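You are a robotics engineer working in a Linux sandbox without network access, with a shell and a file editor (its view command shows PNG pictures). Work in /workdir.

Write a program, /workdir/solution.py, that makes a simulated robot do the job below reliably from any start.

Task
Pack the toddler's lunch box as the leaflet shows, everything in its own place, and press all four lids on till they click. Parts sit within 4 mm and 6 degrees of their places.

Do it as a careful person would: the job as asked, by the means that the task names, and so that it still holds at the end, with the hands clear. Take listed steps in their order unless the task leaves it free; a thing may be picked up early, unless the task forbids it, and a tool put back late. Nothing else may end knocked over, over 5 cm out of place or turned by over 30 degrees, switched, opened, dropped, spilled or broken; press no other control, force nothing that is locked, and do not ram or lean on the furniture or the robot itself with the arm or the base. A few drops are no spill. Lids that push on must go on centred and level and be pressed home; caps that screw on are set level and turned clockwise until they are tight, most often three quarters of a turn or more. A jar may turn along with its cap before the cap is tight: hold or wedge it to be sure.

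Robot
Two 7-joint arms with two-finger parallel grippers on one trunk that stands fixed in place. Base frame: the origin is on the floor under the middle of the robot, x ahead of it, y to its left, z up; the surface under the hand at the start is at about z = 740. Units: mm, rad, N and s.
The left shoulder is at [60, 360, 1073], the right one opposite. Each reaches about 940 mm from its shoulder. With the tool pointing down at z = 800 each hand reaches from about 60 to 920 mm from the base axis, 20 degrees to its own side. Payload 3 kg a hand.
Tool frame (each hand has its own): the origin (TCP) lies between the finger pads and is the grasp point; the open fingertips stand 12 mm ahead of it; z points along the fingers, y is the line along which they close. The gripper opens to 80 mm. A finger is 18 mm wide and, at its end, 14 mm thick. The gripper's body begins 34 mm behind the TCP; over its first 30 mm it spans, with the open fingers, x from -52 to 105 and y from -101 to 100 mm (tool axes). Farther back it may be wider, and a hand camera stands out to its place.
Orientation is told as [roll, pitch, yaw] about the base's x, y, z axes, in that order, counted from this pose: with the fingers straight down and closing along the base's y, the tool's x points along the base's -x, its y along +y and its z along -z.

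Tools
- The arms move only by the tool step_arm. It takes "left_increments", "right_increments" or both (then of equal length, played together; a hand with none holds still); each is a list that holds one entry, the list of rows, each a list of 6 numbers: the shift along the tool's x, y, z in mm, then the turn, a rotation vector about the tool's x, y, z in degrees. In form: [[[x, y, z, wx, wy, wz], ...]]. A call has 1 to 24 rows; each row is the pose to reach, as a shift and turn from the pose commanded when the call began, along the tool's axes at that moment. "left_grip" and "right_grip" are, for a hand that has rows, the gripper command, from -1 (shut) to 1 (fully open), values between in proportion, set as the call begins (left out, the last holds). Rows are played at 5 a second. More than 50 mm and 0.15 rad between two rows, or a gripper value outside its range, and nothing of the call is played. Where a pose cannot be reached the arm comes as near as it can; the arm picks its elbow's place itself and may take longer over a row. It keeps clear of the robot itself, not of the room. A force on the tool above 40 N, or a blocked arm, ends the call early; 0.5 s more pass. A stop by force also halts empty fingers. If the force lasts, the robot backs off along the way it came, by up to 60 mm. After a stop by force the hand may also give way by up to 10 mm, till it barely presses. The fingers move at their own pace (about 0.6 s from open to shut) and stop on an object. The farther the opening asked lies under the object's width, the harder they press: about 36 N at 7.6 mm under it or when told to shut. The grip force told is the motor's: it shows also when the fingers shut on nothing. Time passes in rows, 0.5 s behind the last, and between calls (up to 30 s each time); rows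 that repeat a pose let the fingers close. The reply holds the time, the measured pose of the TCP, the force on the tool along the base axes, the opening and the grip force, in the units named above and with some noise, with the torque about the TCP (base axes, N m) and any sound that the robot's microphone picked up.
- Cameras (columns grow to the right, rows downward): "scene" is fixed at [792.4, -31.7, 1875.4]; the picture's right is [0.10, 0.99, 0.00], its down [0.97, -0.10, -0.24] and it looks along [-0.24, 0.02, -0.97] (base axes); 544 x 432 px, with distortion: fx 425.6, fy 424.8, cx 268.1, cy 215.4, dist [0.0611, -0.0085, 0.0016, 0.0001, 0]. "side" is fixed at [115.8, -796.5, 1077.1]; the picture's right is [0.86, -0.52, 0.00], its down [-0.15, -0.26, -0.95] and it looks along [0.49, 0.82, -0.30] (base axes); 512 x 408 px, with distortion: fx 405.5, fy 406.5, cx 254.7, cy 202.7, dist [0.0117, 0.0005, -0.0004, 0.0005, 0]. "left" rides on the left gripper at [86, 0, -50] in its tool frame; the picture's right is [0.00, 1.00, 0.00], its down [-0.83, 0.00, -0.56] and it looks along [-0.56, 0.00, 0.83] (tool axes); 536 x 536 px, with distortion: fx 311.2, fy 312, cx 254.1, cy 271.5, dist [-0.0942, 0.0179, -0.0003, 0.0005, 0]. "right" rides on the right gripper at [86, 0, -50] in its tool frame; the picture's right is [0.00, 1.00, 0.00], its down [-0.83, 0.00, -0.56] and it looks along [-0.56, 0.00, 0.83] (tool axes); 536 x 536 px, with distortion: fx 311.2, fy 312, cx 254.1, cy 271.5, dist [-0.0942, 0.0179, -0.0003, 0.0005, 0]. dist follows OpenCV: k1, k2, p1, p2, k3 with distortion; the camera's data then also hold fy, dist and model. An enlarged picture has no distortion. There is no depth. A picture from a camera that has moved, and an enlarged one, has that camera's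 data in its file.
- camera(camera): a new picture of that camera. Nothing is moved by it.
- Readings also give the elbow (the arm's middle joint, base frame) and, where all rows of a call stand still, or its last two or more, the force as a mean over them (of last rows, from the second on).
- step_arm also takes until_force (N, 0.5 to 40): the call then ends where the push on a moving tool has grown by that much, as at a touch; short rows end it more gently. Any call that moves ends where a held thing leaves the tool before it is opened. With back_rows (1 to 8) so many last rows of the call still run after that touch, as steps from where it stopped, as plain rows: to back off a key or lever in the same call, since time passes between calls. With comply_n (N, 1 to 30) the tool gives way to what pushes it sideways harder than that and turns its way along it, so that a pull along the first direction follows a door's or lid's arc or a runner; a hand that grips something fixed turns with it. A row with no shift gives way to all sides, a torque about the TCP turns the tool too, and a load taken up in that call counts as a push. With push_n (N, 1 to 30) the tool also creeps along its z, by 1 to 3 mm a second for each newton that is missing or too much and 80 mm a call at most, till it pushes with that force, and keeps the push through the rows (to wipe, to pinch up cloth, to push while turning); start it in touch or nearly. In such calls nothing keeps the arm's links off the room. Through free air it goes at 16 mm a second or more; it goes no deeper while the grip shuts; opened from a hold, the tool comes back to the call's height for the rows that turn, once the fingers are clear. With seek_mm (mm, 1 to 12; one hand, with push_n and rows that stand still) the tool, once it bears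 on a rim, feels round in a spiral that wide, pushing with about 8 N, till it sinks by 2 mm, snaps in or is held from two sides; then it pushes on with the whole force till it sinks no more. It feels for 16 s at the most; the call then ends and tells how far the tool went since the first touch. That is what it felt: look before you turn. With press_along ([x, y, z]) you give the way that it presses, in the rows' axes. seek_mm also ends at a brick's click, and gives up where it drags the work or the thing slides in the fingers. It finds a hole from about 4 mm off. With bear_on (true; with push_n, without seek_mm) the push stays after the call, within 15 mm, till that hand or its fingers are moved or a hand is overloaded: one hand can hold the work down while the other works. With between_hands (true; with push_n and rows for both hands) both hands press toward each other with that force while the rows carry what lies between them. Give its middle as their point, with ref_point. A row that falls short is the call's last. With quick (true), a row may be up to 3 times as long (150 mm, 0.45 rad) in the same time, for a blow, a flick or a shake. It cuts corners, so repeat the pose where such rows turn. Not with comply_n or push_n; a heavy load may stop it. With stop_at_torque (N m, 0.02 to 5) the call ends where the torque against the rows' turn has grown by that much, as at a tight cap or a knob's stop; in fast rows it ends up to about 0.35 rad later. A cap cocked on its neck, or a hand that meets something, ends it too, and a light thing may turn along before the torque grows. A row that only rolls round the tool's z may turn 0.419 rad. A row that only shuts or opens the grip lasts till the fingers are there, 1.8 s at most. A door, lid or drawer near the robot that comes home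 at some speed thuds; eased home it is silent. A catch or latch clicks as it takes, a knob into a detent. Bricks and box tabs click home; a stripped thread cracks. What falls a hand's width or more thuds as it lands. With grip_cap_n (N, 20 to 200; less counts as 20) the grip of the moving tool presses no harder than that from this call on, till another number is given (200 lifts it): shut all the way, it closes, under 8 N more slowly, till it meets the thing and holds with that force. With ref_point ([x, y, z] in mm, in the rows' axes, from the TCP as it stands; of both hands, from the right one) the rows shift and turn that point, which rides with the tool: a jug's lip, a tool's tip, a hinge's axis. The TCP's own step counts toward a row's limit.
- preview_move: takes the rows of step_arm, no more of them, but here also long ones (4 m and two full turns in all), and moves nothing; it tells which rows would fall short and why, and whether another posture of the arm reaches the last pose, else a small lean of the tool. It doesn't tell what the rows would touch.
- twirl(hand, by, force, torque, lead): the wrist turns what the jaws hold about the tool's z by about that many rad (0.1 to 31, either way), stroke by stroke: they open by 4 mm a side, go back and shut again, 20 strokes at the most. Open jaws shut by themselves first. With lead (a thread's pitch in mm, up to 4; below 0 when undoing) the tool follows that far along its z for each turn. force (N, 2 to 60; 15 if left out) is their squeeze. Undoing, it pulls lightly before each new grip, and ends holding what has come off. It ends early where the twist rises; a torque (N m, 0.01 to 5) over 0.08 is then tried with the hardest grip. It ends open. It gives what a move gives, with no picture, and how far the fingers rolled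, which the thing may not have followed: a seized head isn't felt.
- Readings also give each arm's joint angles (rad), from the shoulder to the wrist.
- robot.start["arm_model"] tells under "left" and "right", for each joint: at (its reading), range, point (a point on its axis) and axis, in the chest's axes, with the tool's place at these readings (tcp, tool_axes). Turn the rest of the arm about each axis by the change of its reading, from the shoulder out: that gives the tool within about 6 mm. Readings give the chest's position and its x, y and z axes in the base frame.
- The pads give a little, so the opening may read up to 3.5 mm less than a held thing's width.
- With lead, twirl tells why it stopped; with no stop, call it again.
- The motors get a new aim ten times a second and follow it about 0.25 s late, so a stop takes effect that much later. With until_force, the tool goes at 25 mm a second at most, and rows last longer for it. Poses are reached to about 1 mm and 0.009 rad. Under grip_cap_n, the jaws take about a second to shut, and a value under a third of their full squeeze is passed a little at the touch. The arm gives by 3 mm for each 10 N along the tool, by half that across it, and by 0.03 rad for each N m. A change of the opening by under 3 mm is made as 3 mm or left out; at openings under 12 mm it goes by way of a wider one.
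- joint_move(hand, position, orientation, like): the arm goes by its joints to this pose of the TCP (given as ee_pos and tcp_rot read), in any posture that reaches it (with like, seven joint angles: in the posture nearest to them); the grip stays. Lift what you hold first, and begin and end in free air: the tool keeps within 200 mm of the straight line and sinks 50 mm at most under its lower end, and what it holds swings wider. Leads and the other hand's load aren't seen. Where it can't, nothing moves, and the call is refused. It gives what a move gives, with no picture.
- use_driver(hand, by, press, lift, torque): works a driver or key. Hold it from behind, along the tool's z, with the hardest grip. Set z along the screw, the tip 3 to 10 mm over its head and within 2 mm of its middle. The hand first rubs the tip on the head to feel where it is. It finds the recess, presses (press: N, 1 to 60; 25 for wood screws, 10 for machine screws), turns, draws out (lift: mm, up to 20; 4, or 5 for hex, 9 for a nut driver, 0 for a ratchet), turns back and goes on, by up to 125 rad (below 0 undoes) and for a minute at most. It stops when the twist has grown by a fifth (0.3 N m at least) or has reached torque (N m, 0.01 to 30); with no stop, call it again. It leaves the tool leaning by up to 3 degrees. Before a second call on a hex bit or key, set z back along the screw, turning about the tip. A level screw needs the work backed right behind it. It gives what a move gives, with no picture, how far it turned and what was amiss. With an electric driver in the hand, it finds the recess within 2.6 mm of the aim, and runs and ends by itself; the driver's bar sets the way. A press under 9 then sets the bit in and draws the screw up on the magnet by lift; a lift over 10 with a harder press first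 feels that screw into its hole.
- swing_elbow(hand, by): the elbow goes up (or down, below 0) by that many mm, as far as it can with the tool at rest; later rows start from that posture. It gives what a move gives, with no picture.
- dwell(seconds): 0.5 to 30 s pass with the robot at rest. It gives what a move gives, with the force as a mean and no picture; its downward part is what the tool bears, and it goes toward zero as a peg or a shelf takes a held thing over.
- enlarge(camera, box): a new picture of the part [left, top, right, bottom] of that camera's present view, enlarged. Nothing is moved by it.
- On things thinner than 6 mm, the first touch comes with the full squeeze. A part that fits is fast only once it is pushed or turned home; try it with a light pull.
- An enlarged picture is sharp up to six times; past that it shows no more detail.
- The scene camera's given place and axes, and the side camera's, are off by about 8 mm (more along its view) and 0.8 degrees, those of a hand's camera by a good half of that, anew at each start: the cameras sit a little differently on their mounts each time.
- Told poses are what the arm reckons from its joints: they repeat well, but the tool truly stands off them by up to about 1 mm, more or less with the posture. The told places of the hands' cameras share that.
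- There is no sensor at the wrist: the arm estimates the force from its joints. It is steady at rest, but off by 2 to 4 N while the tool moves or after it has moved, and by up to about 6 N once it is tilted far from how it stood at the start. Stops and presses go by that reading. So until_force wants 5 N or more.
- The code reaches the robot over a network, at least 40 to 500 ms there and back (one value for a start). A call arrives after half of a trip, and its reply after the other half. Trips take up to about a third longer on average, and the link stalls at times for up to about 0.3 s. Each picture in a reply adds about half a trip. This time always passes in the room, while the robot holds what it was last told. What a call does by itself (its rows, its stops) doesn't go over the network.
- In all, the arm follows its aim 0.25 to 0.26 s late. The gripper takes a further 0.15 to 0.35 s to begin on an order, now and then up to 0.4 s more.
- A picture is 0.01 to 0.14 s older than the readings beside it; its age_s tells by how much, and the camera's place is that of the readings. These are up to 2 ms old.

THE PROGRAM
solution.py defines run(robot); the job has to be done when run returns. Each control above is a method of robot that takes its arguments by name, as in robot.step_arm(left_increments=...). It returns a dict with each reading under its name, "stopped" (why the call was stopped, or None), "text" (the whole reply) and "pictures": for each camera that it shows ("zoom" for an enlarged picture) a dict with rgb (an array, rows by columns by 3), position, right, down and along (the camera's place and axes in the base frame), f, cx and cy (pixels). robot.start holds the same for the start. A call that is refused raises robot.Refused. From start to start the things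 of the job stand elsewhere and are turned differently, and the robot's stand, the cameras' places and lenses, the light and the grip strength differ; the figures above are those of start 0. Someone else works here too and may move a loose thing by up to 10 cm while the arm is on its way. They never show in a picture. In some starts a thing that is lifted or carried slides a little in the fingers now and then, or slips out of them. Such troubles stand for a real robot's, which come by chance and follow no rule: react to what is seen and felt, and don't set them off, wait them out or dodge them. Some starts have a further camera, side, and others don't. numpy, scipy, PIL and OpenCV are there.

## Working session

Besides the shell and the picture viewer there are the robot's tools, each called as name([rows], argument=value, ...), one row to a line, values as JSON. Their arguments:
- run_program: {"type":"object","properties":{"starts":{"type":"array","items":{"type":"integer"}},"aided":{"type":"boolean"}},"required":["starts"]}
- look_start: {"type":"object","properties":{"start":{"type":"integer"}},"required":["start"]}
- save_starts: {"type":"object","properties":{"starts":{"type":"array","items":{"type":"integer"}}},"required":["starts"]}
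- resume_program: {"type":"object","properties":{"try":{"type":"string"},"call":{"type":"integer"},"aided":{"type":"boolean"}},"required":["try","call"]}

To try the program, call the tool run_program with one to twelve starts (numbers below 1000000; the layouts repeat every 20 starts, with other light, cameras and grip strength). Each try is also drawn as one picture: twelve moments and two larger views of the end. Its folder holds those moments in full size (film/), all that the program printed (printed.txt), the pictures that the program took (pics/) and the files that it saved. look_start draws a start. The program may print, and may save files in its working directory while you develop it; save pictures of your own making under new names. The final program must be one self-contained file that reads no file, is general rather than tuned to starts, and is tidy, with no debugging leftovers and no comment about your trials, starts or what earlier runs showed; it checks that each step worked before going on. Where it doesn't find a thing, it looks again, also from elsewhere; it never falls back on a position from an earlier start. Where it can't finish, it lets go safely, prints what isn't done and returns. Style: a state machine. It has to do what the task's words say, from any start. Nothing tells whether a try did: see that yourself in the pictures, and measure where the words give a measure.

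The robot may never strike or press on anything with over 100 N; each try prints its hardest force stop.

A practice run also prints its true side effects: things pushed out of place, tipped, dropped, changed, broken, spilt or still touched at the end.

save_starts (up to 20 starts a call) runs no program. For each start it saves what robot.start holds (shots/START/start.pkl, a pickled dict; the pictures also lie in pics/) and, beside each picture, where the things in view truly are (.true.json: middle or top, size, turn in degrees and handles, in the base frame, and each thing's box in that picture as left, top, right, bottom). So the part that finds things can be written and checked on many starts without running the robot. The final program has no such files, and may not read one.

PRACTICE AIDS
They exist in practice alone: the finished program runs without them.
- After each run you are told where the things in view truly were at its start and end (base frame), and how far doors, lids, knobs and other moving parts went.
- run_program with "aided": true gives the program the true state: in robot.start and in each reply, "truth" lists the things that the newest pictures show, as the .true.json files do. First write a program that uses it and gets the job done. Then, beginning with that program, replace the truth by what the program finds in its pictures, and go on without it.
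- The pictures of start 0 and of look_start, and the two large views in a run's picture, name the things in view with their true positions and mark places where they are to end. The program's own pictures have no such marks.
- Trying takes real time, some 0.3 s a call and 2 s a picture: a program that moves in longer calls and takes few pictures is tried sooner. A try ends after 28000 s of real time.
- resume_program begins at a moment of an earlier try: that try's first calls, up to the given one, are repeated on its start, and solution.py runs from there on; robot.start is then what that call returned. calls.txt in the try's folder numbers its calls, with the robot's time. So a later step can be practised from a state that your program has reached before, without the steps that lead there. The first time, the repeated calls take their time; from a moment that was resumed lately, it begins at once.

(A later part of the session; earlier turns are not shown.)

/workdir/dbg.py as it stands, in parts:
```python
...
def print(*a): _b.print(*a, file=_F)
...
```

```bash
cd /workdir && cp solution.py bak/solution_final3.py && cp -r src bak/src_0740 && cat ev.py
```

```text
"""ev.py: reads pasted end lines (compact) from stdin, prints the worst offsets in the box frame"""
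import sys,re,numpy as np
N,F,C=-51.5,15.5,(-54.5,14.5,83.5)
P={'long':[(-18,14.5,762,90,180)],'short':[(-18,-20,762,0,180),(-18,49,762,0,180)],'orange':[(F,C[0],763,0,0)],'green':[(F,C[1],763,0,0)],'purple':[(F,C[2],763,0,0)],
'sand':[(N,C[2],755,0,90),(N,C[2],777,0,90)],'rice':[(N,C[0],752,0,0),(N,C[0],768,0,0)],'muffin':[(N,C[1],764,0,0)],'ice':[(-18,-103,767,0,180)],
'spoon':[(66.5,58.75,752,-90,360)],'fork':[(66.5,-58.75,752,-90,360)],'lid':[(F,c,781.5,0,0) for c in C]}
for line in sys.stdin:
    if not line.strip(): continue
    name,rest=line.split(':',1); it=[x.split() for x in rest.split(';')]
    b=np.array(it[0][1:],float); a=np.radians(b[3]+90); R=np.array([[np.cos(a),np.sin(a)],[-np.sin(a),np.cos(a)]]); out=[]
    for t in it[1:]:
        v=np.array(t[1:],float); p=np.r_[R@(v[:2]-b[:2]),v[2]]
        q=min(P[t[0]],key=lambda q:np.linalg.norm(p-q[:3])); d=np.linalg.norm(p-q[:3]); y=0
        if q[4]: y=abs((v[3]-b[3]-90-q[3]+q[4]/2)%q[4]-q[4]/2)
        out.append((d,y,t[0]))
    print(name,len(out),'parts; worst',['%s %.1f'%(o[2],o[0]) for o in sorted(out)[::-1][:3]],'angle %.0f'%max(o[1] for o in out))
```

run_program(starts=[420,421,422,423,424,425,426,427,428,429])

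```text
start 420: the program ran to its end; ended at 945 s after 461 calls; force stops 0; side effects: none; picture: runs/081_start420/film.png
truly, at the start (base frame, mm): lunch box middle [645.0, 50.0, 768.0], turned -90.0 degrees; long divider middle [792.0, 333.0, 764.0], turned -90.0 degrees; short divider middle [720.0, 332.0, 764.0], turned -90.0 degrees; short divider middle [756.0, 332.0, 764.0], turned -90.0 degrees; purple snack pot middle [623.0, -435.0, 759.0], turned -27.0 degrees; green snack pot middle [502.0, -125.0, 759.0], turned -134.0 degrees; orange snack pot middle [596.0, -131.0, 759.0], turned 84.0 degrees; sandwich square middle [634.0, 326.0, 761.0], turned 79.0 degrees; rice cake middle [474.0, 323.0, 748.0], turned 4.0 degrees; sandwich square middle [820.0, 151.0, 751.0], turned -89.0 degrees; rice cake middle [937.0, 374.0, 748.0], turned -171.0 degrees; mini muffin middle [636.0, 508.0, 765.0], turned 100.0 degrees; ice pack middle [828.0, 42.0, 763.0], turned 57.0 degrees; chunky spoon middle [485.0, 190.0, 748.0], turned -11.0 degrees; chunky fork middle [498.0, 59.0, 748.0], turned 54.0 degrees; snack pot lid middle [518.0, -432.0, 745.0], turned -78.0 degrees
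truly, at the end (base frame, mm): lunch box middle [650.0, 50.0, 768.0], turned -90.0 degrees; long divider middle [632.0, 65.0, 762.0], turned -90.0 degrees; short divider middle [632.0, 31.0, 762.0], turned 0.0 degrees; short divider middle [632.0, 99.0, 762.0], turned 0.0 degrees; purple snack pot middle [668.0, 134.0, 763.0], turned 32.0 degrees; green snack pot middle [667.0, 64.0, 763.0], turned -134.0 degrees; orange snack pot middle [665.0, -2.0, 763.0], turned 84.0 degrees; sandwich square middle [599.0, 133.0, 755.0], turned 0.0 degrees; rice cake middle [599.0, -5.0, 752.0], turned 18.0 degrees; sandwich square middle [599.0, 133.0, 777.0], turned -180.0 degrees; rice cake middle [598.0, -5.0, 768.0], turned 143.0 degrees; mini muffin middle [600.0, 64.0, 764.0], turned 157.0 degrees; ice pack middle [631.0, -53.0, 767.0], turned 0.0 degrees; chunky spoon middle [716.0, 108.0, 752.0], turned -91.0 degrees; chunky fork middle [717.0, -10.0, 752.0], turned -91.0 degrees; snack pot lid middle [667.0, 64.0, 781.0], turned -34.0 degrees
The lunch box is packed and shut.

start 421: the program ran to its end; ended at 881 s after 443 calls; force stops 0; side effects: none; picture: runs/081_start421/film.png
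truly, at the start (base frame, mm): lunch box middle [695.0, -50.0, 768.0], turned -90.0 degrees; long divider middle [867.0, 199.0, 764.0], turned -106.0 degrees; short divider middle [798.0, 219.0, 764.0], turned -106.0 degrees; short divider middle [832.0, 209.0, 764.0], turned -106.0 degrees; purple snack pot middle [539.0, -540.0, 759.0], turned -179.0 degrees; green snack pot middle [835.0, -196.0, 759.0], turned 104.0 degrees; orange snack pot middle [663.0, -268.0, 759.0], turned 121.0 degrees; sandwich square middle [712.0, 427.0, 751.0], turned 60.0 degrees; rice cake middle [565.0, 125.0, 758.0], turned 150.0 degrees; sandwich square middle [589.0, 379.0, 758.0], turned -144.0 degrees; rice cake middle [578.0, 242.0, 758.0], turned -120.0 degrees; mini muffin middle [655.0, 239.0, 770.0], turned -88.0 degrees; ice pack middle [855.0, 24.0, 763.0], turned 176.0 degrees; chunky spoon middle [538.0, 13.0, 748.0], turned 91.0 degrees; chunky fork middle [543.0, -129.0, 748.0], turned 132.0 degrees; snack pot lid middle [546.0, -259.0, 745.0], turned -91.0 degrees
truly, at the end (base frame, mm): lunch box middle [701.0, -49.0, 768.0], turned -90.0 degrees; long divider middle [683.0, -35.0, 762.0], turned -90.0 degrees; short divider middle [683.0, -69.0, 762.0], turned 0.0 degrees; short divider middle [683.0, 0.0, 762.0], turned 0.0 degrees; purple snack pot middle [716.0, 35.0, 763.0], turned -119.0 degrees; green snack pot middle [718.0, -35.0, 763.0], turned 149.0 degrees; orange snack pot middle [716.0, -103.0, 763.0], turned 121.0 degrees; sandwich square middle [649.0, 35.0, 755.0], turned 0.0 degrees; rice cake middle [649.0, -104.0, 768.0], turned -142.0 degrees; sandwich square middle [650.0, 35.0, 777.0], turned -180.0 degrees; rice cake middle [649.0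, -103.0, 752.0], turned -75.0 degrees; mini muffin middle [650.0, -36.0, 764.0], turned -59.0 degrees; ice pack middle [684.0, -152.0, 767.0], turned -180.0 degrees; chunky spoon middle [768.0, 8.0, 752.0], turned -90.0 degrees; chunky fork middle [767.0, -109.0, 752.0], turned -90.0 degrees; snack pot lid middle [718.0, -35.0, 782.0], turned -75.0 degrees
purple pot: it is not under the hand
The lunch box is packed and shut.

start 422: the program ran to its end; ended at 813 s after 442 calls; force stops 0; side effects: none; picture: runs/081_start422/film.png
truly, at the start (base frame, mm): lunch box middle [709.0, -116.0, 768.0], turned -83.0 degrees; long divider middle [796.0, 190.0, 764.0], turned -90.0 degrees; short divider middle [724.0, 190.0, 764.0], turned -90.0 degrees; short divider middle [760.0, 190.0, 764.0], turned -90.0 degrees; purple snack pot middle [581.0, -411.0, 759.0], turned 105.0 degrees; green snack pot middle [559.0, -571.0, 759.0], turned -133.0 degrees; orange snack pot middle [592.0, -299.0, 759.0], turned -82.0 degrees; sandwich square middle [632.0, 90.0, 759.0], turned 160.0 degrees; rice cake middle [437.0, 232.0, 748.0], turned -138.0 degrees; sandwich square middle [657.0, 365.0, 757.0], turned -98.0 degrees; rice cake middle [873.0, 170.0, 748.0], turned -147.0 degrees; mini muffin middle [530.0, 170.0, 770.0], turned -127.0 degrees; ice pack middle [782.0, 63.0, 763.0], turned 179.0 degrees; chunky spoon middle [527.0, -114.0, 748.0], turned 139.0 degrees; chunky fork middle [507.0, -206.0, 748.0], turned 16.0 degrees; snack pot lid middle [496.0, -288.0, 745.0], turned 75.0 degrees
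truly, at the end (base frame, mm): lunch box middle [711.0, -114.0, 768.0], turned -84.0 degrees; long divider middle [692.0, -102.0, 762.0], turned -84.0 degrees; short divider middle [696.0, -136.0, 762.0], turned 6.0 degrees; short divider middle [689.0, -67.0, 762.0], turned 7.0 degrees; purple snack pot middle [718.0, -28.0, 763.0], turned 126.0 degrees; green snack pot middle [726.0, -96.0, 763.0], turned -81.0 degrees; orange snack pot middle [735.0, -165.0, 763.0], turned -60.0 degrees; sandwich square middle [651.0, -37.0, 777.0], turned -173.0 degrees; rice cake middle [666.0, -175.0, 752.0], turned 109.0 degrees; sandwich square middle [651.0, -36.0, 755.0], turned -84.0 degrees; rice cake middle [667.0, -174.0, 768.0], turned -95.0 degrees; mini muffin middle [659.0, -104.0, 764.0], turned -90.0 degrees; ice pack middle [705.0, -218.0, 767.0], turned -173.0 degrees; chunky spoon middle [772.0, -48.0, 752.0], turned -84.0 degrees; chunky fork middle [784.0, -165.0, 752.0], turned -84.0 degrees; snack pot lid middle [718.0, -28.0, 782.0], turned 90.0 degrees
The lunch box is packed and shut.

start 423: the program ran to its end; ended at 818 s after 446 calls; force stops 0; side effects: none; picture: runs/081_start423/film.png
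truly, at the start (base frame, mm): lunch box middle [645.0, -50.0, 768.0], turned -90.0 degrees; long divider middle [845.0, 220.0, 764.0], turned -89.0 degrees; short divider middle [773.0, 218.0, 764.0], turned -89.0 degrees; short divider middle [809.0, 219.0, 764.0], turned -89.0 degrees; purple snack pot middle [508.0, -258.0, 759.0], turned -78.0 degrees; green snack pot middle [560.0, -378.0, 759.0], turned -61.0 degrees; orange snack pot middle [597.0, -272.0, 759.0], turned -96.0 degrees; sandwich square middle [605.0, 449.0, 751.0], turned 128.0 degrees; rice cake middle [490.0, 172.0, 754.0], turned 69.0 degrees; sandwich square middle [488.0, 99.0, 756.0], turned -172.0 degrees; rice cake middle [593.0, 257.0, 758.0], turned 103.0 degrees; mini muffin middle [472.0, 272.0, 762.0], turned 46.0 degrees; ice pack middle [825.0, 58.0, 763.0], turned -2.0 degrees; chunky spoon middle [482.0, -19.0, 748.0], turned -40.0 degrees; chunky fork middle [513.0, -134.0, 748.0], turned -85.0 degrees; snack pot lid middle [818.0, -101.0, 745.0], turned -143.0 degrees
truly, at the end (base frame, mm): lunch box middle [649.0, -47.0, 768.0], turned -89.0 degrees; long divider middle [631.0, -33.0, 762.0], turned -90.0 degrees; short divider middle [632.0, -68.0, 762.0], turned 1.0 degrees; short divider middle [631.0, 1.0, 762.0], turned 1.0 degrees; purple snack pot middle [664.0, 38.0, 763.0], turned -63.0 degrees; green snack pot middle [665.0, -32.0, 763.0], turned -30.0 degrees; orange snack pot middle [664.0, -101.0, 763.0], turned -96.0 degrees; sandwich square middle [597.0, 36.0, 755.0], turned 91.0 degrees; rice cake middle [598.0, -103.0, 768.0], turned -53.0 degrees; sandwich square middle [597.0, 36.0, 777.0], turned -89.0 degrees; rice cake middle [598.0, -103.0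, 752.0], turned 149.0 degrees; mini muffin middle [598.0, -33.0, 764.0], turned -16.0 degrees; ice pack middle [632.0, -150.0, 767.0], turned 0.0 degrees; chunky spoon middle [715.0, 12.0, 752.0], turned -89.0 degrees; chunky fork middle [716.0, -105.0, 752.0], turned -90.0 degrees; snack pot lid middle [665.0, 38.0, 782.0], turned 127.0 degrees
The lunch box is packed and shut.

start 424: the program ran to its end; ended at 738 s after 415 calls; force stops 0; side effects: none; picture: runs/081_start424/film.png
truly, at the start (base frame, mm): lunch box middle [644.0, 8.0, 768.0], turned -94.0 degrees; long divider middle [791.0, 270.0, 764.0], turned -93.0 degrees; short divider middle [719.0, 274.0, 764.0], turned -93.0 degrees; short divider middle [755.0, 272.0, 764.0], turned -93.0 degrees; purple snack pot middle [604.0, -299.0, 759.0], turned 125.0 degrees; green snack pot middle [614.0, -403.0, 759.0], turned -75.0 degrees; orange snack pot middle [573.0, -189.0, 759.0], turned 66.0 degrees; sandwich square middle [497.0, 367.0, 760.0], turned -69.0 degrees; rice cake middle [596.0, 237.0, 758.0], turned -46.0 degrees; sandwich square middle [481.0, 250.0, 756.0], turned -66.0 degrees; rice cake middle [688.0, 456.0, 748.0], turned -180.0 degrees; mini muffin middle [895.0, 303.0, 760.0], turned 145.0 degrees; ice pack middle [830.0, 33.0, 763.0], turned -66.0 degrees; chunky spoon middle [466.0, 90.0, 748.0], turned -95.0 degrees; chunky fork middle [504.0, -35.0, 748.0], turned -82.0 degrees; snack pot lid middle [480.0, -172.0, 745.0], turned 180.0 degrees
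truly, at the end (base frame, mm): lunch box middle [646.0, 8.0, 768.0], turned -94.0 degrees; long divider middle [629.0, 24.0, 762.0], turned -94.0 degrees; short divider middle [627.0, -10.0, 762.0], turned -5.0 degrees; short divider middle [632.0, 59.0, 762.0], turned -4.0 degrees; purple snack pot middle [669.0, 92.0, 763.0], turned 165.0 degrees; green snack pot middle [665.0, 23.0, 763.0], turned -52.0 degrees; orange snack pot middle [658.0, -47.0, 763.0], turned 77.0 degrees; sandwich square middle [601.0, 96.0, 777.0], turned 176.0 degrees; rice cake middle [591.0, -42.0, 752.0], turned -22.0 degrees; sandwich square middle [601.0, 95.0, 755.0], turned 175.0 degrees; rice cake middle [591.0, -42.0, 768.0], turned -154.0 degrees; mini muffin middle [597.0, 28.0, 764.0], turned 141.0 degrees; ice pack middle [621.0, -93.0, 767.0], turned -4.0 degrees; chunky spoon middle [717.0, 63.0, 752.0], turned -95.0 degrees; chunky fork middle [706.0, -55.0, 752.0], turned -95.0 degrees; snack pot lid middle [665.0, 23.0, 781.0], turned 178.0 degrees
rice cake: the left hand was stopped on its way: stopped in row 8 (left hand): the held thing left the tool; the commanded pose is now the measured one
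The lunch box is packed and shut.

start 425: the program ran to its end; ended at 771 s after 426 calls; force stops 0; side effects: none; picture: runs/081_start425/film.png
truly, at the start (base frame, mm): lunch box middle [645.0, 0.0, 768.0], turned -90.0 degrees; long divider middle [802.0, 223.0, 764.0], turned -87.0 degrees; short divider middle [730.0, 220.0, 764.0], turned -87.0 degrees; short divider middle [766.0, 221.0, 764.0], turned -87.0 degrees; purple snack pot middle [639.0, -207.0, 759.0], turned -45.0 degrees; green snack pot middle [570.0, -376.0, 759.0], turned -4.0 degrees; orange snack pot middle [560.0, -285.0, 759.0], turned -171.0 degrees; sandwich square middle [866.0, 372.0, 751.0], turned -168.0 degrees; rice cake middle [629.0, 423.0, 753.0], turned -22.0 degrees; sandwich square middle [469.0, 189.0, 751.0], turned -28.0 degrees; rice cake middle [476.0, 313.0, 748.0], turned -77.0 degrees; mini muffin middle [598.0, 520.0, 760.0], turned -150.0 degrees; ice pack middle [816.0, -33.0, 763.0], turned -142.0 degrees; chunky spoon middle [484.0, 64.0, 748.0], turned -111.0 degrees; chunky fork middle [491.0, -49.0, 748.0], turned -142.0 degrees; snack pot lid middle [553.0, -179.0, 745.0], turned 166.0 degrees
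truly, at the end (base frame, mm): lunch box middle [649.0, 0.0, 768.0], turned -90.0 degrees; long divider middle [632.0, 14.0, 762.0], turned -90.0 degrees; short divider middle [632.0, -20.0, 762.0], turned 0.0 degrees; short divider middle [632.0, 49.0, 762.0], turned 0.0 degrees; purple snack pot middle [665.0, 84.0, 763.0], turned -29.0 degrees; green snack pot middle [667.0, 15.0, 763.0], turned 27.0 degrees; orange snack pot middle [666.0, -53.0, 763.0], turned -155.0 degrees; sandwich square middle [597.0, 83.0, 777.0], turned -180.0 degrees; rice cake middle [596.0, -55.0, 768.0], turned -100.0 degrees; sandwich square middle [597.0, 83.0, 755.0], turned -89.0 degrees; rice cake middle [600.0, -55.0, 752.0], turned -75.0 degrees; mini muffin middle [599.0, 15.0, 764.0], turned -150.0 degrees; ice pack middle [632.0, -104.0, 767.0], turned -180.0 degrees; chunky spoon middle [714.0, 60.0, 752.0], turned -91.0 degrees; chunky fork middle [716.0, -59.0, 752.0], turned -89.0 degrees; snack pot lid middle [667.0, 16.0, 782.0], turned 180.0 degrees
fork: it is not under the hand
The lunch box is packed and shut.

start 426: the program ran to its end; ended at 829 s after 468 calls; force stops 0; side effects: none; picture: runs/081_start426/film.png
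truly, at the start (base frame, mm): lunch box middle [684.0, 46.0, 768.0], turned -90.0 degrees; long divider middle [839.0, 342.0, 764.0], turned -88.0 degrees; short divider middle [767.0, 340.0, 764.0], turned -88.0 degrees; short divider middle [803.0, 341.0, 764.0], turned -88.0 degrees; purple snack pot middle [641.0, -229.0, 759.0], turned -92.0 degrees; green snack pot middle [645.0, -339.0, 759.0], turned 130.0 degrees; orange snack pot middle [717.0, -123.0, 759.0], turned -83.0 degrees; sandwich square middle [641.0, 541.0, 751.0], turned 122.0 degrees; rice cake middle [564.0, 285.0, 758.0], turned 170.0 degrees; sandwich square middle [789.0, 211.0, 751.0], turned 97.0 degrees; rice cake middle [853.0, 78.0, 748.0], turned 104.0 degrees; mini muffin middle [670.0, 187.0, 763.0], turned 171.0 degrees; ice pack middle [847.0, -35.0, 763.0], turned -140.0 degrees; chunky spoon middle [529.0, 155.0, 748.0], turned -38.0 degrees; chunky fork middle [552.0, -28.0, 748.0], turned -106.0 degrees; snack pot lid middle [642.0, -127.0, 745.0], turned -86.0 degrees
truly, at the end (base frame, mm): lunch box middle [688.0, 47.0, 768.0], turned -90.0 degrees; long divider middle [671.0, 62.0, 762.0], turned -90.0 degrees; short divider middle [670.0, 27.0, 762.0], turned 0.0 degrees; short divider middle [671.0, 96.0, 762.0], turned 0.0 degrees; purple snack pot middle [705.0, 129.0, 763.0], turned -78.0 degrees; green snack pot middle [704.0, 61.0, 763.0], turned 166.0 degrees; orange snack pot middle [704.0, -7.0, 763.0], turned -68.0 degrees; sandwich square middle [638.0, 131.0, 755.0], turned 89.0 degrees; rice cake middle [636.0, -6.0, 752.0], turned -161.0 degrees; sandwich square middle [638.0, 131.0, 777.0], turned 90.0 degrees; rice cake middle [636.0, -7.0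, 768.0], turned -76.0 degrees; mini muffin middle [637.0, 63.0, 764.0], turned -177.0 degrees; ice pack middle [670.0, -56.0, 767.0], turned 179.0 degrees; chunky spoon middle [756.0, 105.0, 752.0], turned -90.0 degrees; chunky fork middle [754.0, -13.0, 752.0], turned -91.0 degrees; snack pot lid middle [705.0, 129.0, 782.0], turned -71.0 degrees
green pot: it is not under the hand
The lunch box is packed and shut.

start 427: the program ran to its end; ended at 979 s after 531 calls; force stops 0; side effects: none; picture: runs/081_start427/film.png
truly, at the start (base frame, mm): lunch box middle [702.0, 32.0, 768.0], turned -87.0 degrees; long divider middle [844.0, 327.0, 764.0], turned -88.0 degrees; short divider middle [772.0, 325.0, 764.0], turned -88.0 degrees; short divider middle [808.0, 326.0, 764.0], turned -88.0 degrees; purple snack pot middle [549.0, -348.0, 759.0], turned -64.0 degrees; green snack pot middle [641.0, -328.0, 759.0], turned -177.0 degrees; orange snack pot middle [650.0, -140.0, 759.0], turned 4.0 degrees; sandwich square middle [518.0, 327.0, 751.0], turned -157.0 degrees; rice cake middle [611.0, 262.0, 758.0], turned -9.0 degrees; sandwich square middle [564.0, 513.0, 751.0], turned -101.0 degrees; rice cake middle [792.0, 491.0, 748.0], turned -72.0 degrees; mini muffin middle [933.0, 300.0, 760.0], turned -94.0 degrees; ice pack middle [853.0, 29.0, 763.0], turned -114.0 degrees; chunky spoon middle [545.0, 108.0, 748.0], turned 119.0 degrees; chunky fork middle [519.0, -43.0, 748.0], turned 108.0 degrees; snack pot lid middle [537.0, -147.0, 745.0], turned 97.0 degrees
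truly, at the end (base frame, mm): lunch box middle [673.0, 31.0, 768.0], turned -88.0 degrees; long divider middle [655.0, 45.0, 762.0], turned -88.0 degrees; short divider middle [656.0, 10.0, 762.0], turned 2.0 degrees; short divider middle [654.0, 79.0, 762.0], turned 2.0 degrees; purple snack pot middle [685.0, 115.0, 763.0], turned -47.0 degrees; green snack pot middle [688.0, 46.0, 763.0], turned -145.0 degrees; orange snack pot middle [691.0, -22.0, 763.0], turned 21.0 degrees; sandwich square middle [618.0, 113.0, 777.0], turned -178.0 degrees; rice cake middle [624.0, -25.0, 768.0], turned 32.0 degrees; sandwich square middle [618.0, 113.0, 755.0], turned -178.0 degrees; rice cake middle [624.0, -25.0, 752.0], turned -58.0 degrees; mini muffin middle [623.0, 44.0, 764.0], turned 58.0 degrees; ice pack middle [659.0, -73.0, 767.0], turned -178.0 degrees; chunky spoon middle [738.0, 93.0, 752.0], turned -87.0 degrees; chunky fork middle [740.0, -25.0, 752.0], turned -89.0 degrees; snack pot lid middle [685.0, 115.0, 782.0], turned 127.0 degrees
short divider: it does not go down into its place
short divider: it does not go down into its place
The lunch box is packed and shut.

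start 428: the program ran to its end; ended at 911 s after 450 calls; force stops 0; side effects: none; picture: runs/081_start428/film.png
truly, at the start (base frame, mm): lunch box middle [524.0, 64.0, 768.0], turned -87.0 degrees; long divider middle [635.0, 296.0, 764.0], turned -89.0 degrees; short divider middle [563.0, 295.0, 764.0], turned -89.0 degrees; short divider middle [599.0, 296.0, 764.0], turned -89.0 degrees; purple snack pot middle [448.0, -260.0, 759.0], turned -93.0 degrees; green snack pot middle [450.0, -339.0, 759.0], turned -14.0 degrees; orange snack pot middle [462.0, -127.0, 759.0], turned -80.0 degrees; sandwich square middle [396.0, 476.0, 760.0], turned -170.0 degrees; rice cake middle [803.0, 373.0, 748.0], turned -135.0 degrees; sandwich square middle [426.0, 372.0, 761.0], turned -147.0 degrees; rice cake middle [583.0, 519.0, 748.0], turned -2.0 degrees; mini muffin middle [327.0, 277.0, 760.0], turned 101.0 degrees; ice pack middle [663.0, 54.0, 763.0], turned -103.0 degrees; chunky spoon middle [364.0, 117.0, 748.0], turned 88.0 degrees; chunky fork middle [317.0, -16.0, 748.0], turned -85.0 degrees; snack pot lid middle [346.0, -143.0, 745.0], turned -100.0 degrees
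truly, at the end (base frame, mm): lunch box middle [525.0, 64.0, 768.0], turned -86.0 degrees; long divider middle [507.0, 77.0, 762.0], turned -86.0 degrees; short divider middle [509.0, 43.0, 762.0], turned 4.0 degrees; short divider middle [504.0, 112.0, 762.0], turned 4.0 degrees; purple snack pot middle [536.0, 148.0, 763.0], turned -59.0 degrees; green snack pot middle [540.0, 79.0, 763.0], turned 35.0 degrees; orange snack pot middle [544.0, 11.0, 763.0], turned -76.0 degrees; sandwich square middle [468.0, 144.0, 777.0], turned -176.0 degrees; rice cake middle [477.0, 6.0, 752.0], turned -102.0 degrees; sandwich square middle [468.0, 144.0, 755.0], turned -175.0 degrees; rice cake middle [479.0, 5.0, 768.0], turned 1.0 degrees; mini muffin middle [474.0, 74.0, 764.0], turned 150.0 degrees; ice pack middle [514.0, -40.0, 767.0], turned -176.0 degrees; chunky spoon middle [588.0, 128.0, 752.0], turned -86.0 degrees; chunky fork middle [595.0, 10.0, 752.0], turned -86.0 degrees; snack pot lid middle [544.0, 11.0, 782.0], turned -71.0 degrees
The lunch box is packed and shut.

start 429: the program ran to its end; ended at 791 s after 436 calls; force stops 0; side effects: none; picture: runs/081_start429/film.png
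truly, at the start (base frame, mm): lunch box middle [594.0, -94.0, 768.0], turned -87.0 degrees; long divider middle [765.0, 179.0, 764.0], turned -66.0 degrees; short divider middle [700.0, 150.0, 764.0], turned -66.0 degrees; short divider middle [732.0, 165.0, 764.0], turned -66.0 degrees; purple snack pot middle [601.0, -426.0, 759.0], turned -51.0 degrees; green snack pot middle [505.0, -567.0, 759.0], turned -164.0 degrees; orange snack pot middle [611.0, -272.0, 759.0], turned 31.0 degrees; sandwich square middle [441.0, 289.0, 758.0], turned -142.0 degrees; rice cake middle [432.0, 193.0, 754.0], turned 151.0 degrees; sandwich square middle [670.0, 349.0, 751.0], turned 34.0 degrees; rice cake middle [570.0, 179.0, 758.0], turned -96.0 degrees; mini muffin middle [469.0, 74.0, 770.0], turned 76.0 degrees; ice pack middle [757.0, -166.0, 763.0], turned 145.0 degrees; chunky spoon middle [440.0, -28.0, 748.0], turned -93.0 degrees; chunky fork middle [465.0, -178.0, 748.0], turned -91.0 degrees; snack pot lid middle [481.0, -296.0, 745.0], turned -76.0 degrees
truly, at the end (base frame, mm): lunch box middle [597.0, -95.0, 768.0], turned -87.0 degrees; long divider middle [578.0, -82.0, 762.0], turned -87.0 degrees; short divider middle [580.0, -116.0, 762.0], turned -177.0 degrees; short divider middle [577.0, -47.0, 762.0], turned 3.0 degrees; purple snack pot middle [608.0, -10.0, 763.0], turned -19.0 degrees; green snack pot middle [611.0, -80.0, 763.0], turned -101.0 degrees; orange snack pot middle [616.0, -149.0, 763.0], turned 34.0 degrees; sandwich square middle [541.0, -14.0, 777.0], turned -177.0 degrees; rice cake middle [547.0, -153.0, 768.0], turned 9.0 degrees; sandwich square middle [542.0, -15.0, 755.0], turned 2.0 degrees; rice cake middle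 [548.0, -153.0, 752.0], turned -169.0 degrees; mini muffin middle [545.0, -84.0, 764.0], turned 19.0 degrees; ice pack middle [584.0, -198.0, 767.0], turned 2.0 degrees; chunky spoon middle [661.0, -34.0, 752.0], turned -88.0 degrees; chunky fork middle [665.0, -151.0, 752.0], turned -88.0 degrees; snack pot lid middle [616.0, -149.0, 782.0], turned -77.0 degrees
sandwich: the left hand was stopped on its way: stopped in row 9 (left hand): the held thing left the tool; the commanded pose is now the measured one
The lunch box is packed and shut.
```

```bash
cd /workdir && python ev.py <<'E'
420: box 650 50 768 -90; long 632 65 762 -90; short 632 31 762 0; short 632 99 762 0; purple 668 134 763 0; green 667 64 763 0; orange 665 -2 763 0; sand 599 133 755 0; rice 599 -5 752 0; sand 599 133 777 -180; rice 598 -5 768 0; muffin 600 64 764 0; ice 631 -53 767 0; spoon 716 108 752 -91; fork 717 -10 752 -91; lid 667 64 781 0
421: box 701 -49 768 -90; long 683 -35 762 -90; short 683 -69 762 0; short 683 0 762 0; purple 716 35 763 0; green 718 -35 763 0; orange 716 -103 763 0; sand 649 35 755 0; rice 649 -104 768 0; sand 650 35 777 -180; rice 649 -103 752 0; muffin 650 -36 764 0; ice 684 -152 767 -180; spoon 768 8 752 -90; fork 767 -109 752 -90; lid 718 -35 782 0
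422: box 711 -114 768 -84; long 692 -102 762 -84; short 696 -136 762 6; short 689 -67 762 7; purple 718 -28 763 0; green 726 -96 763 0; orange 735 -165 763 0; sand 651 -37 777 -173; rice 666 -175 752 0; sand 651 -36 755 -84; rice 667 -174 768 0; muffin 659 -104 764 0; ice 705 -218 767 -173; spoon 772 -48 752 -84; fork 784 -165 752 -84; lid 718 -28 782 0
423: box 649 -47 768 -89; long 631 -33 762 -90; short 632 -68 762 1; short 631 1 762 1; purple 664 38 763 0; green 665 -32 763 0; orange 664 -101 763 0; sand 597 36 755 91; rice 598 -103 768 0; sand 597 36 777 -89; rice 598 -103 752 0; muffin 598 -33 764 0; ice 632 -150 767 0; spoon 715 12 752 -89; fork 716 -105 752 -90; lid 665 38 782 0
424: box 646 8 768 -94; long 629 24 762 -94; short 627 -10 762 -5; short 632 59 762 -4; purple 669 92 763 0; green 665 23 763 0; orange 658 -47 763 0; sand 601 96 777 176; rice 591 -42 752 0; sand 601 95 755 175; rice 591 -42 768 0; muffin 597 28 764 0; ice 621 -93 767 -4; spoon 717 63 752 -95; fork 706 -55 752 -95; lid 665 23 781 0
425: box 649 0 768 -90; long 632 14 762 -90; short 632 -20 762 0; short 632 49 762 0; purple 665 84 763 0; green 667 15 763 0; orange 666 -53 763 0; sand 597 83 777 -180; rice 596 -55 768 0; sand 597 83 755 -89; rice 600 -55 752 0; muffin 599 15 764 0; ice 632 -104 767 -180; spoon 714 60 752 -91; fork 716 -59 752 -89; lid 667 16 782 0
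426: box 688 47 768 -90; long 671 62 762 -90; short 670 27 762 0; short 671 96 762 0; purple 705 129 763 0; green 704 61 763 0; orange 704 -7 763 0; sand 638 131 755 89; rice 636 -6 752 0; sand 638 131 777 90; rice 636 -7 768 0; muffin 637 63 764 0; ice 670 -56 767 179; spoon 756 105 752 -90; fork 754 -13 752 -91; lid 705 129 782 0
427: box 673 31 768 -88; long 655 45 762 -88; short 656 10 762 2; short 654 79 762 2; purple 685 115 763 0; green 688 46 763 0; orange 691 -22 763 0; sand 618 113 777 -178; rice 624 -25 768 0; sand 618 113 755 -178; rice 624 -25 752 0; muffin 623 44 764 0; ice 659 -73 767 -178; spoon 738 93 752 -87; fork 740 -25 752 -89; lid 685 115 782 0
428: box 525 64 768 -86; long 507 77 762 -86; short 509 43 762 4; short 504 112 762 4; purple 536 148 763 0; green 540 79 763 0; orange 544 11 763 0; sand 468 144 777 -176; rice 477 6 752 0; sand 468 144 755 -175; rice 479 5 768 0; muffin 474 74 764 0; ice 514 -40 767 -176; spoon 588 128 752 -86; fork 595 10 752 -86; lid 544 11 782 0
429: box 597 -95 768 -87; long 578 -82 762 -87; short 580 -116 762 -177; short 577 -47 762 3; purple 608 -10 763 0; green 611 -80 763 0; orange 616 -149 763 0; sand 541 -14 777 -177; rice 547 -153 768 0; sand 542 -15 755 2; rice 548 -153 752 0; muffin 545 -84 764 0; ice 584 -198 767 2; spoon 661 -34 752 -88; fork 665 -151 752 -88; lid 616 -149 782 0
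E
python - <<'E'
from PIL import Image, ImageDraw
import glob
ims=[]
for d in sorted(glob.glob('runs/081_*')):
    im=Image.open(d+'/film.png').convert('RGB'); w,h=im.size
    c=im.crop((40,600,600,1000)).resize((400,286)); 
    f=sorted(glob.glob(d+'/film/*'))
    c=Image.open(f[-1]).convert('RGB') if f else c
    c.thumbnail((400,330)); ImageDraw.Draw(c).text((4,4),d[-3:],fill=(255,0,0)); ims.append(c)
print(f)
W=Image.new('RGB',(1600,990))
for i,c in enumerate(ims): W.paste(c,(400*(i%4),330*(i//4)))
W.save('a.png')
E
```

```text
420 15 parts; worst ['purple 2.5', 'orange 2.5', 'lid 1.7'] angle 1
421 15 parts; worst ['spoon 1.8', 'lid 1.7', 'muffin 1.6'] angle 0
422 15 parts; worst ['orange 3.3', 'green 2.2', 'rice 1.6'] angle 1
423 15 parts; worst ['lid 2.4', 'purple 1.6', 'orange 1.5'] angle 1
424 15 parts; worst ['lid 3.0', 'green 3.0', 'purple 2.5'] angle 1
425 15 parts; worst ['lid 3.0', 'rice 2.5', 'green 2.5'] angle 1
426 15 parts; worst ['lid 2.2', 'purple 2.1', 'spoon 1.7'] angle 1
427 15 parts; worst ['muffin 2.0', 'fork 1.6', 'spoon 1.1'] angle 1
428 15 parts; worst ['rice 1.9', 'muffin 1.6', 'purple 1.4'] angle 1
429 15 parts; worst ['fork 1.7', 'rice 1.7', 'spoon 1.3'] angle 1
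['runs/081_start429/film/00_0s.png', 'runs/081_start429/film/01_27s.png', 'runs/081_start429/film/02_89s.png', 'runs/081_start429/film/03_115s.png', 'runs/081_start429/film/04_146s.png', 'runs/081_start429/film/05_190s.png', 'runs/081_start429/film/06_256s.png', 'runs/081_start429/film/07_319s.png', 'runs/081_start429/film/08_396s.png', 'runs/081_start429/film/09_490s.png', 'runs/081_start429/film/10_642s.png', 'runs/081_start429/film/11_791s.png']
```

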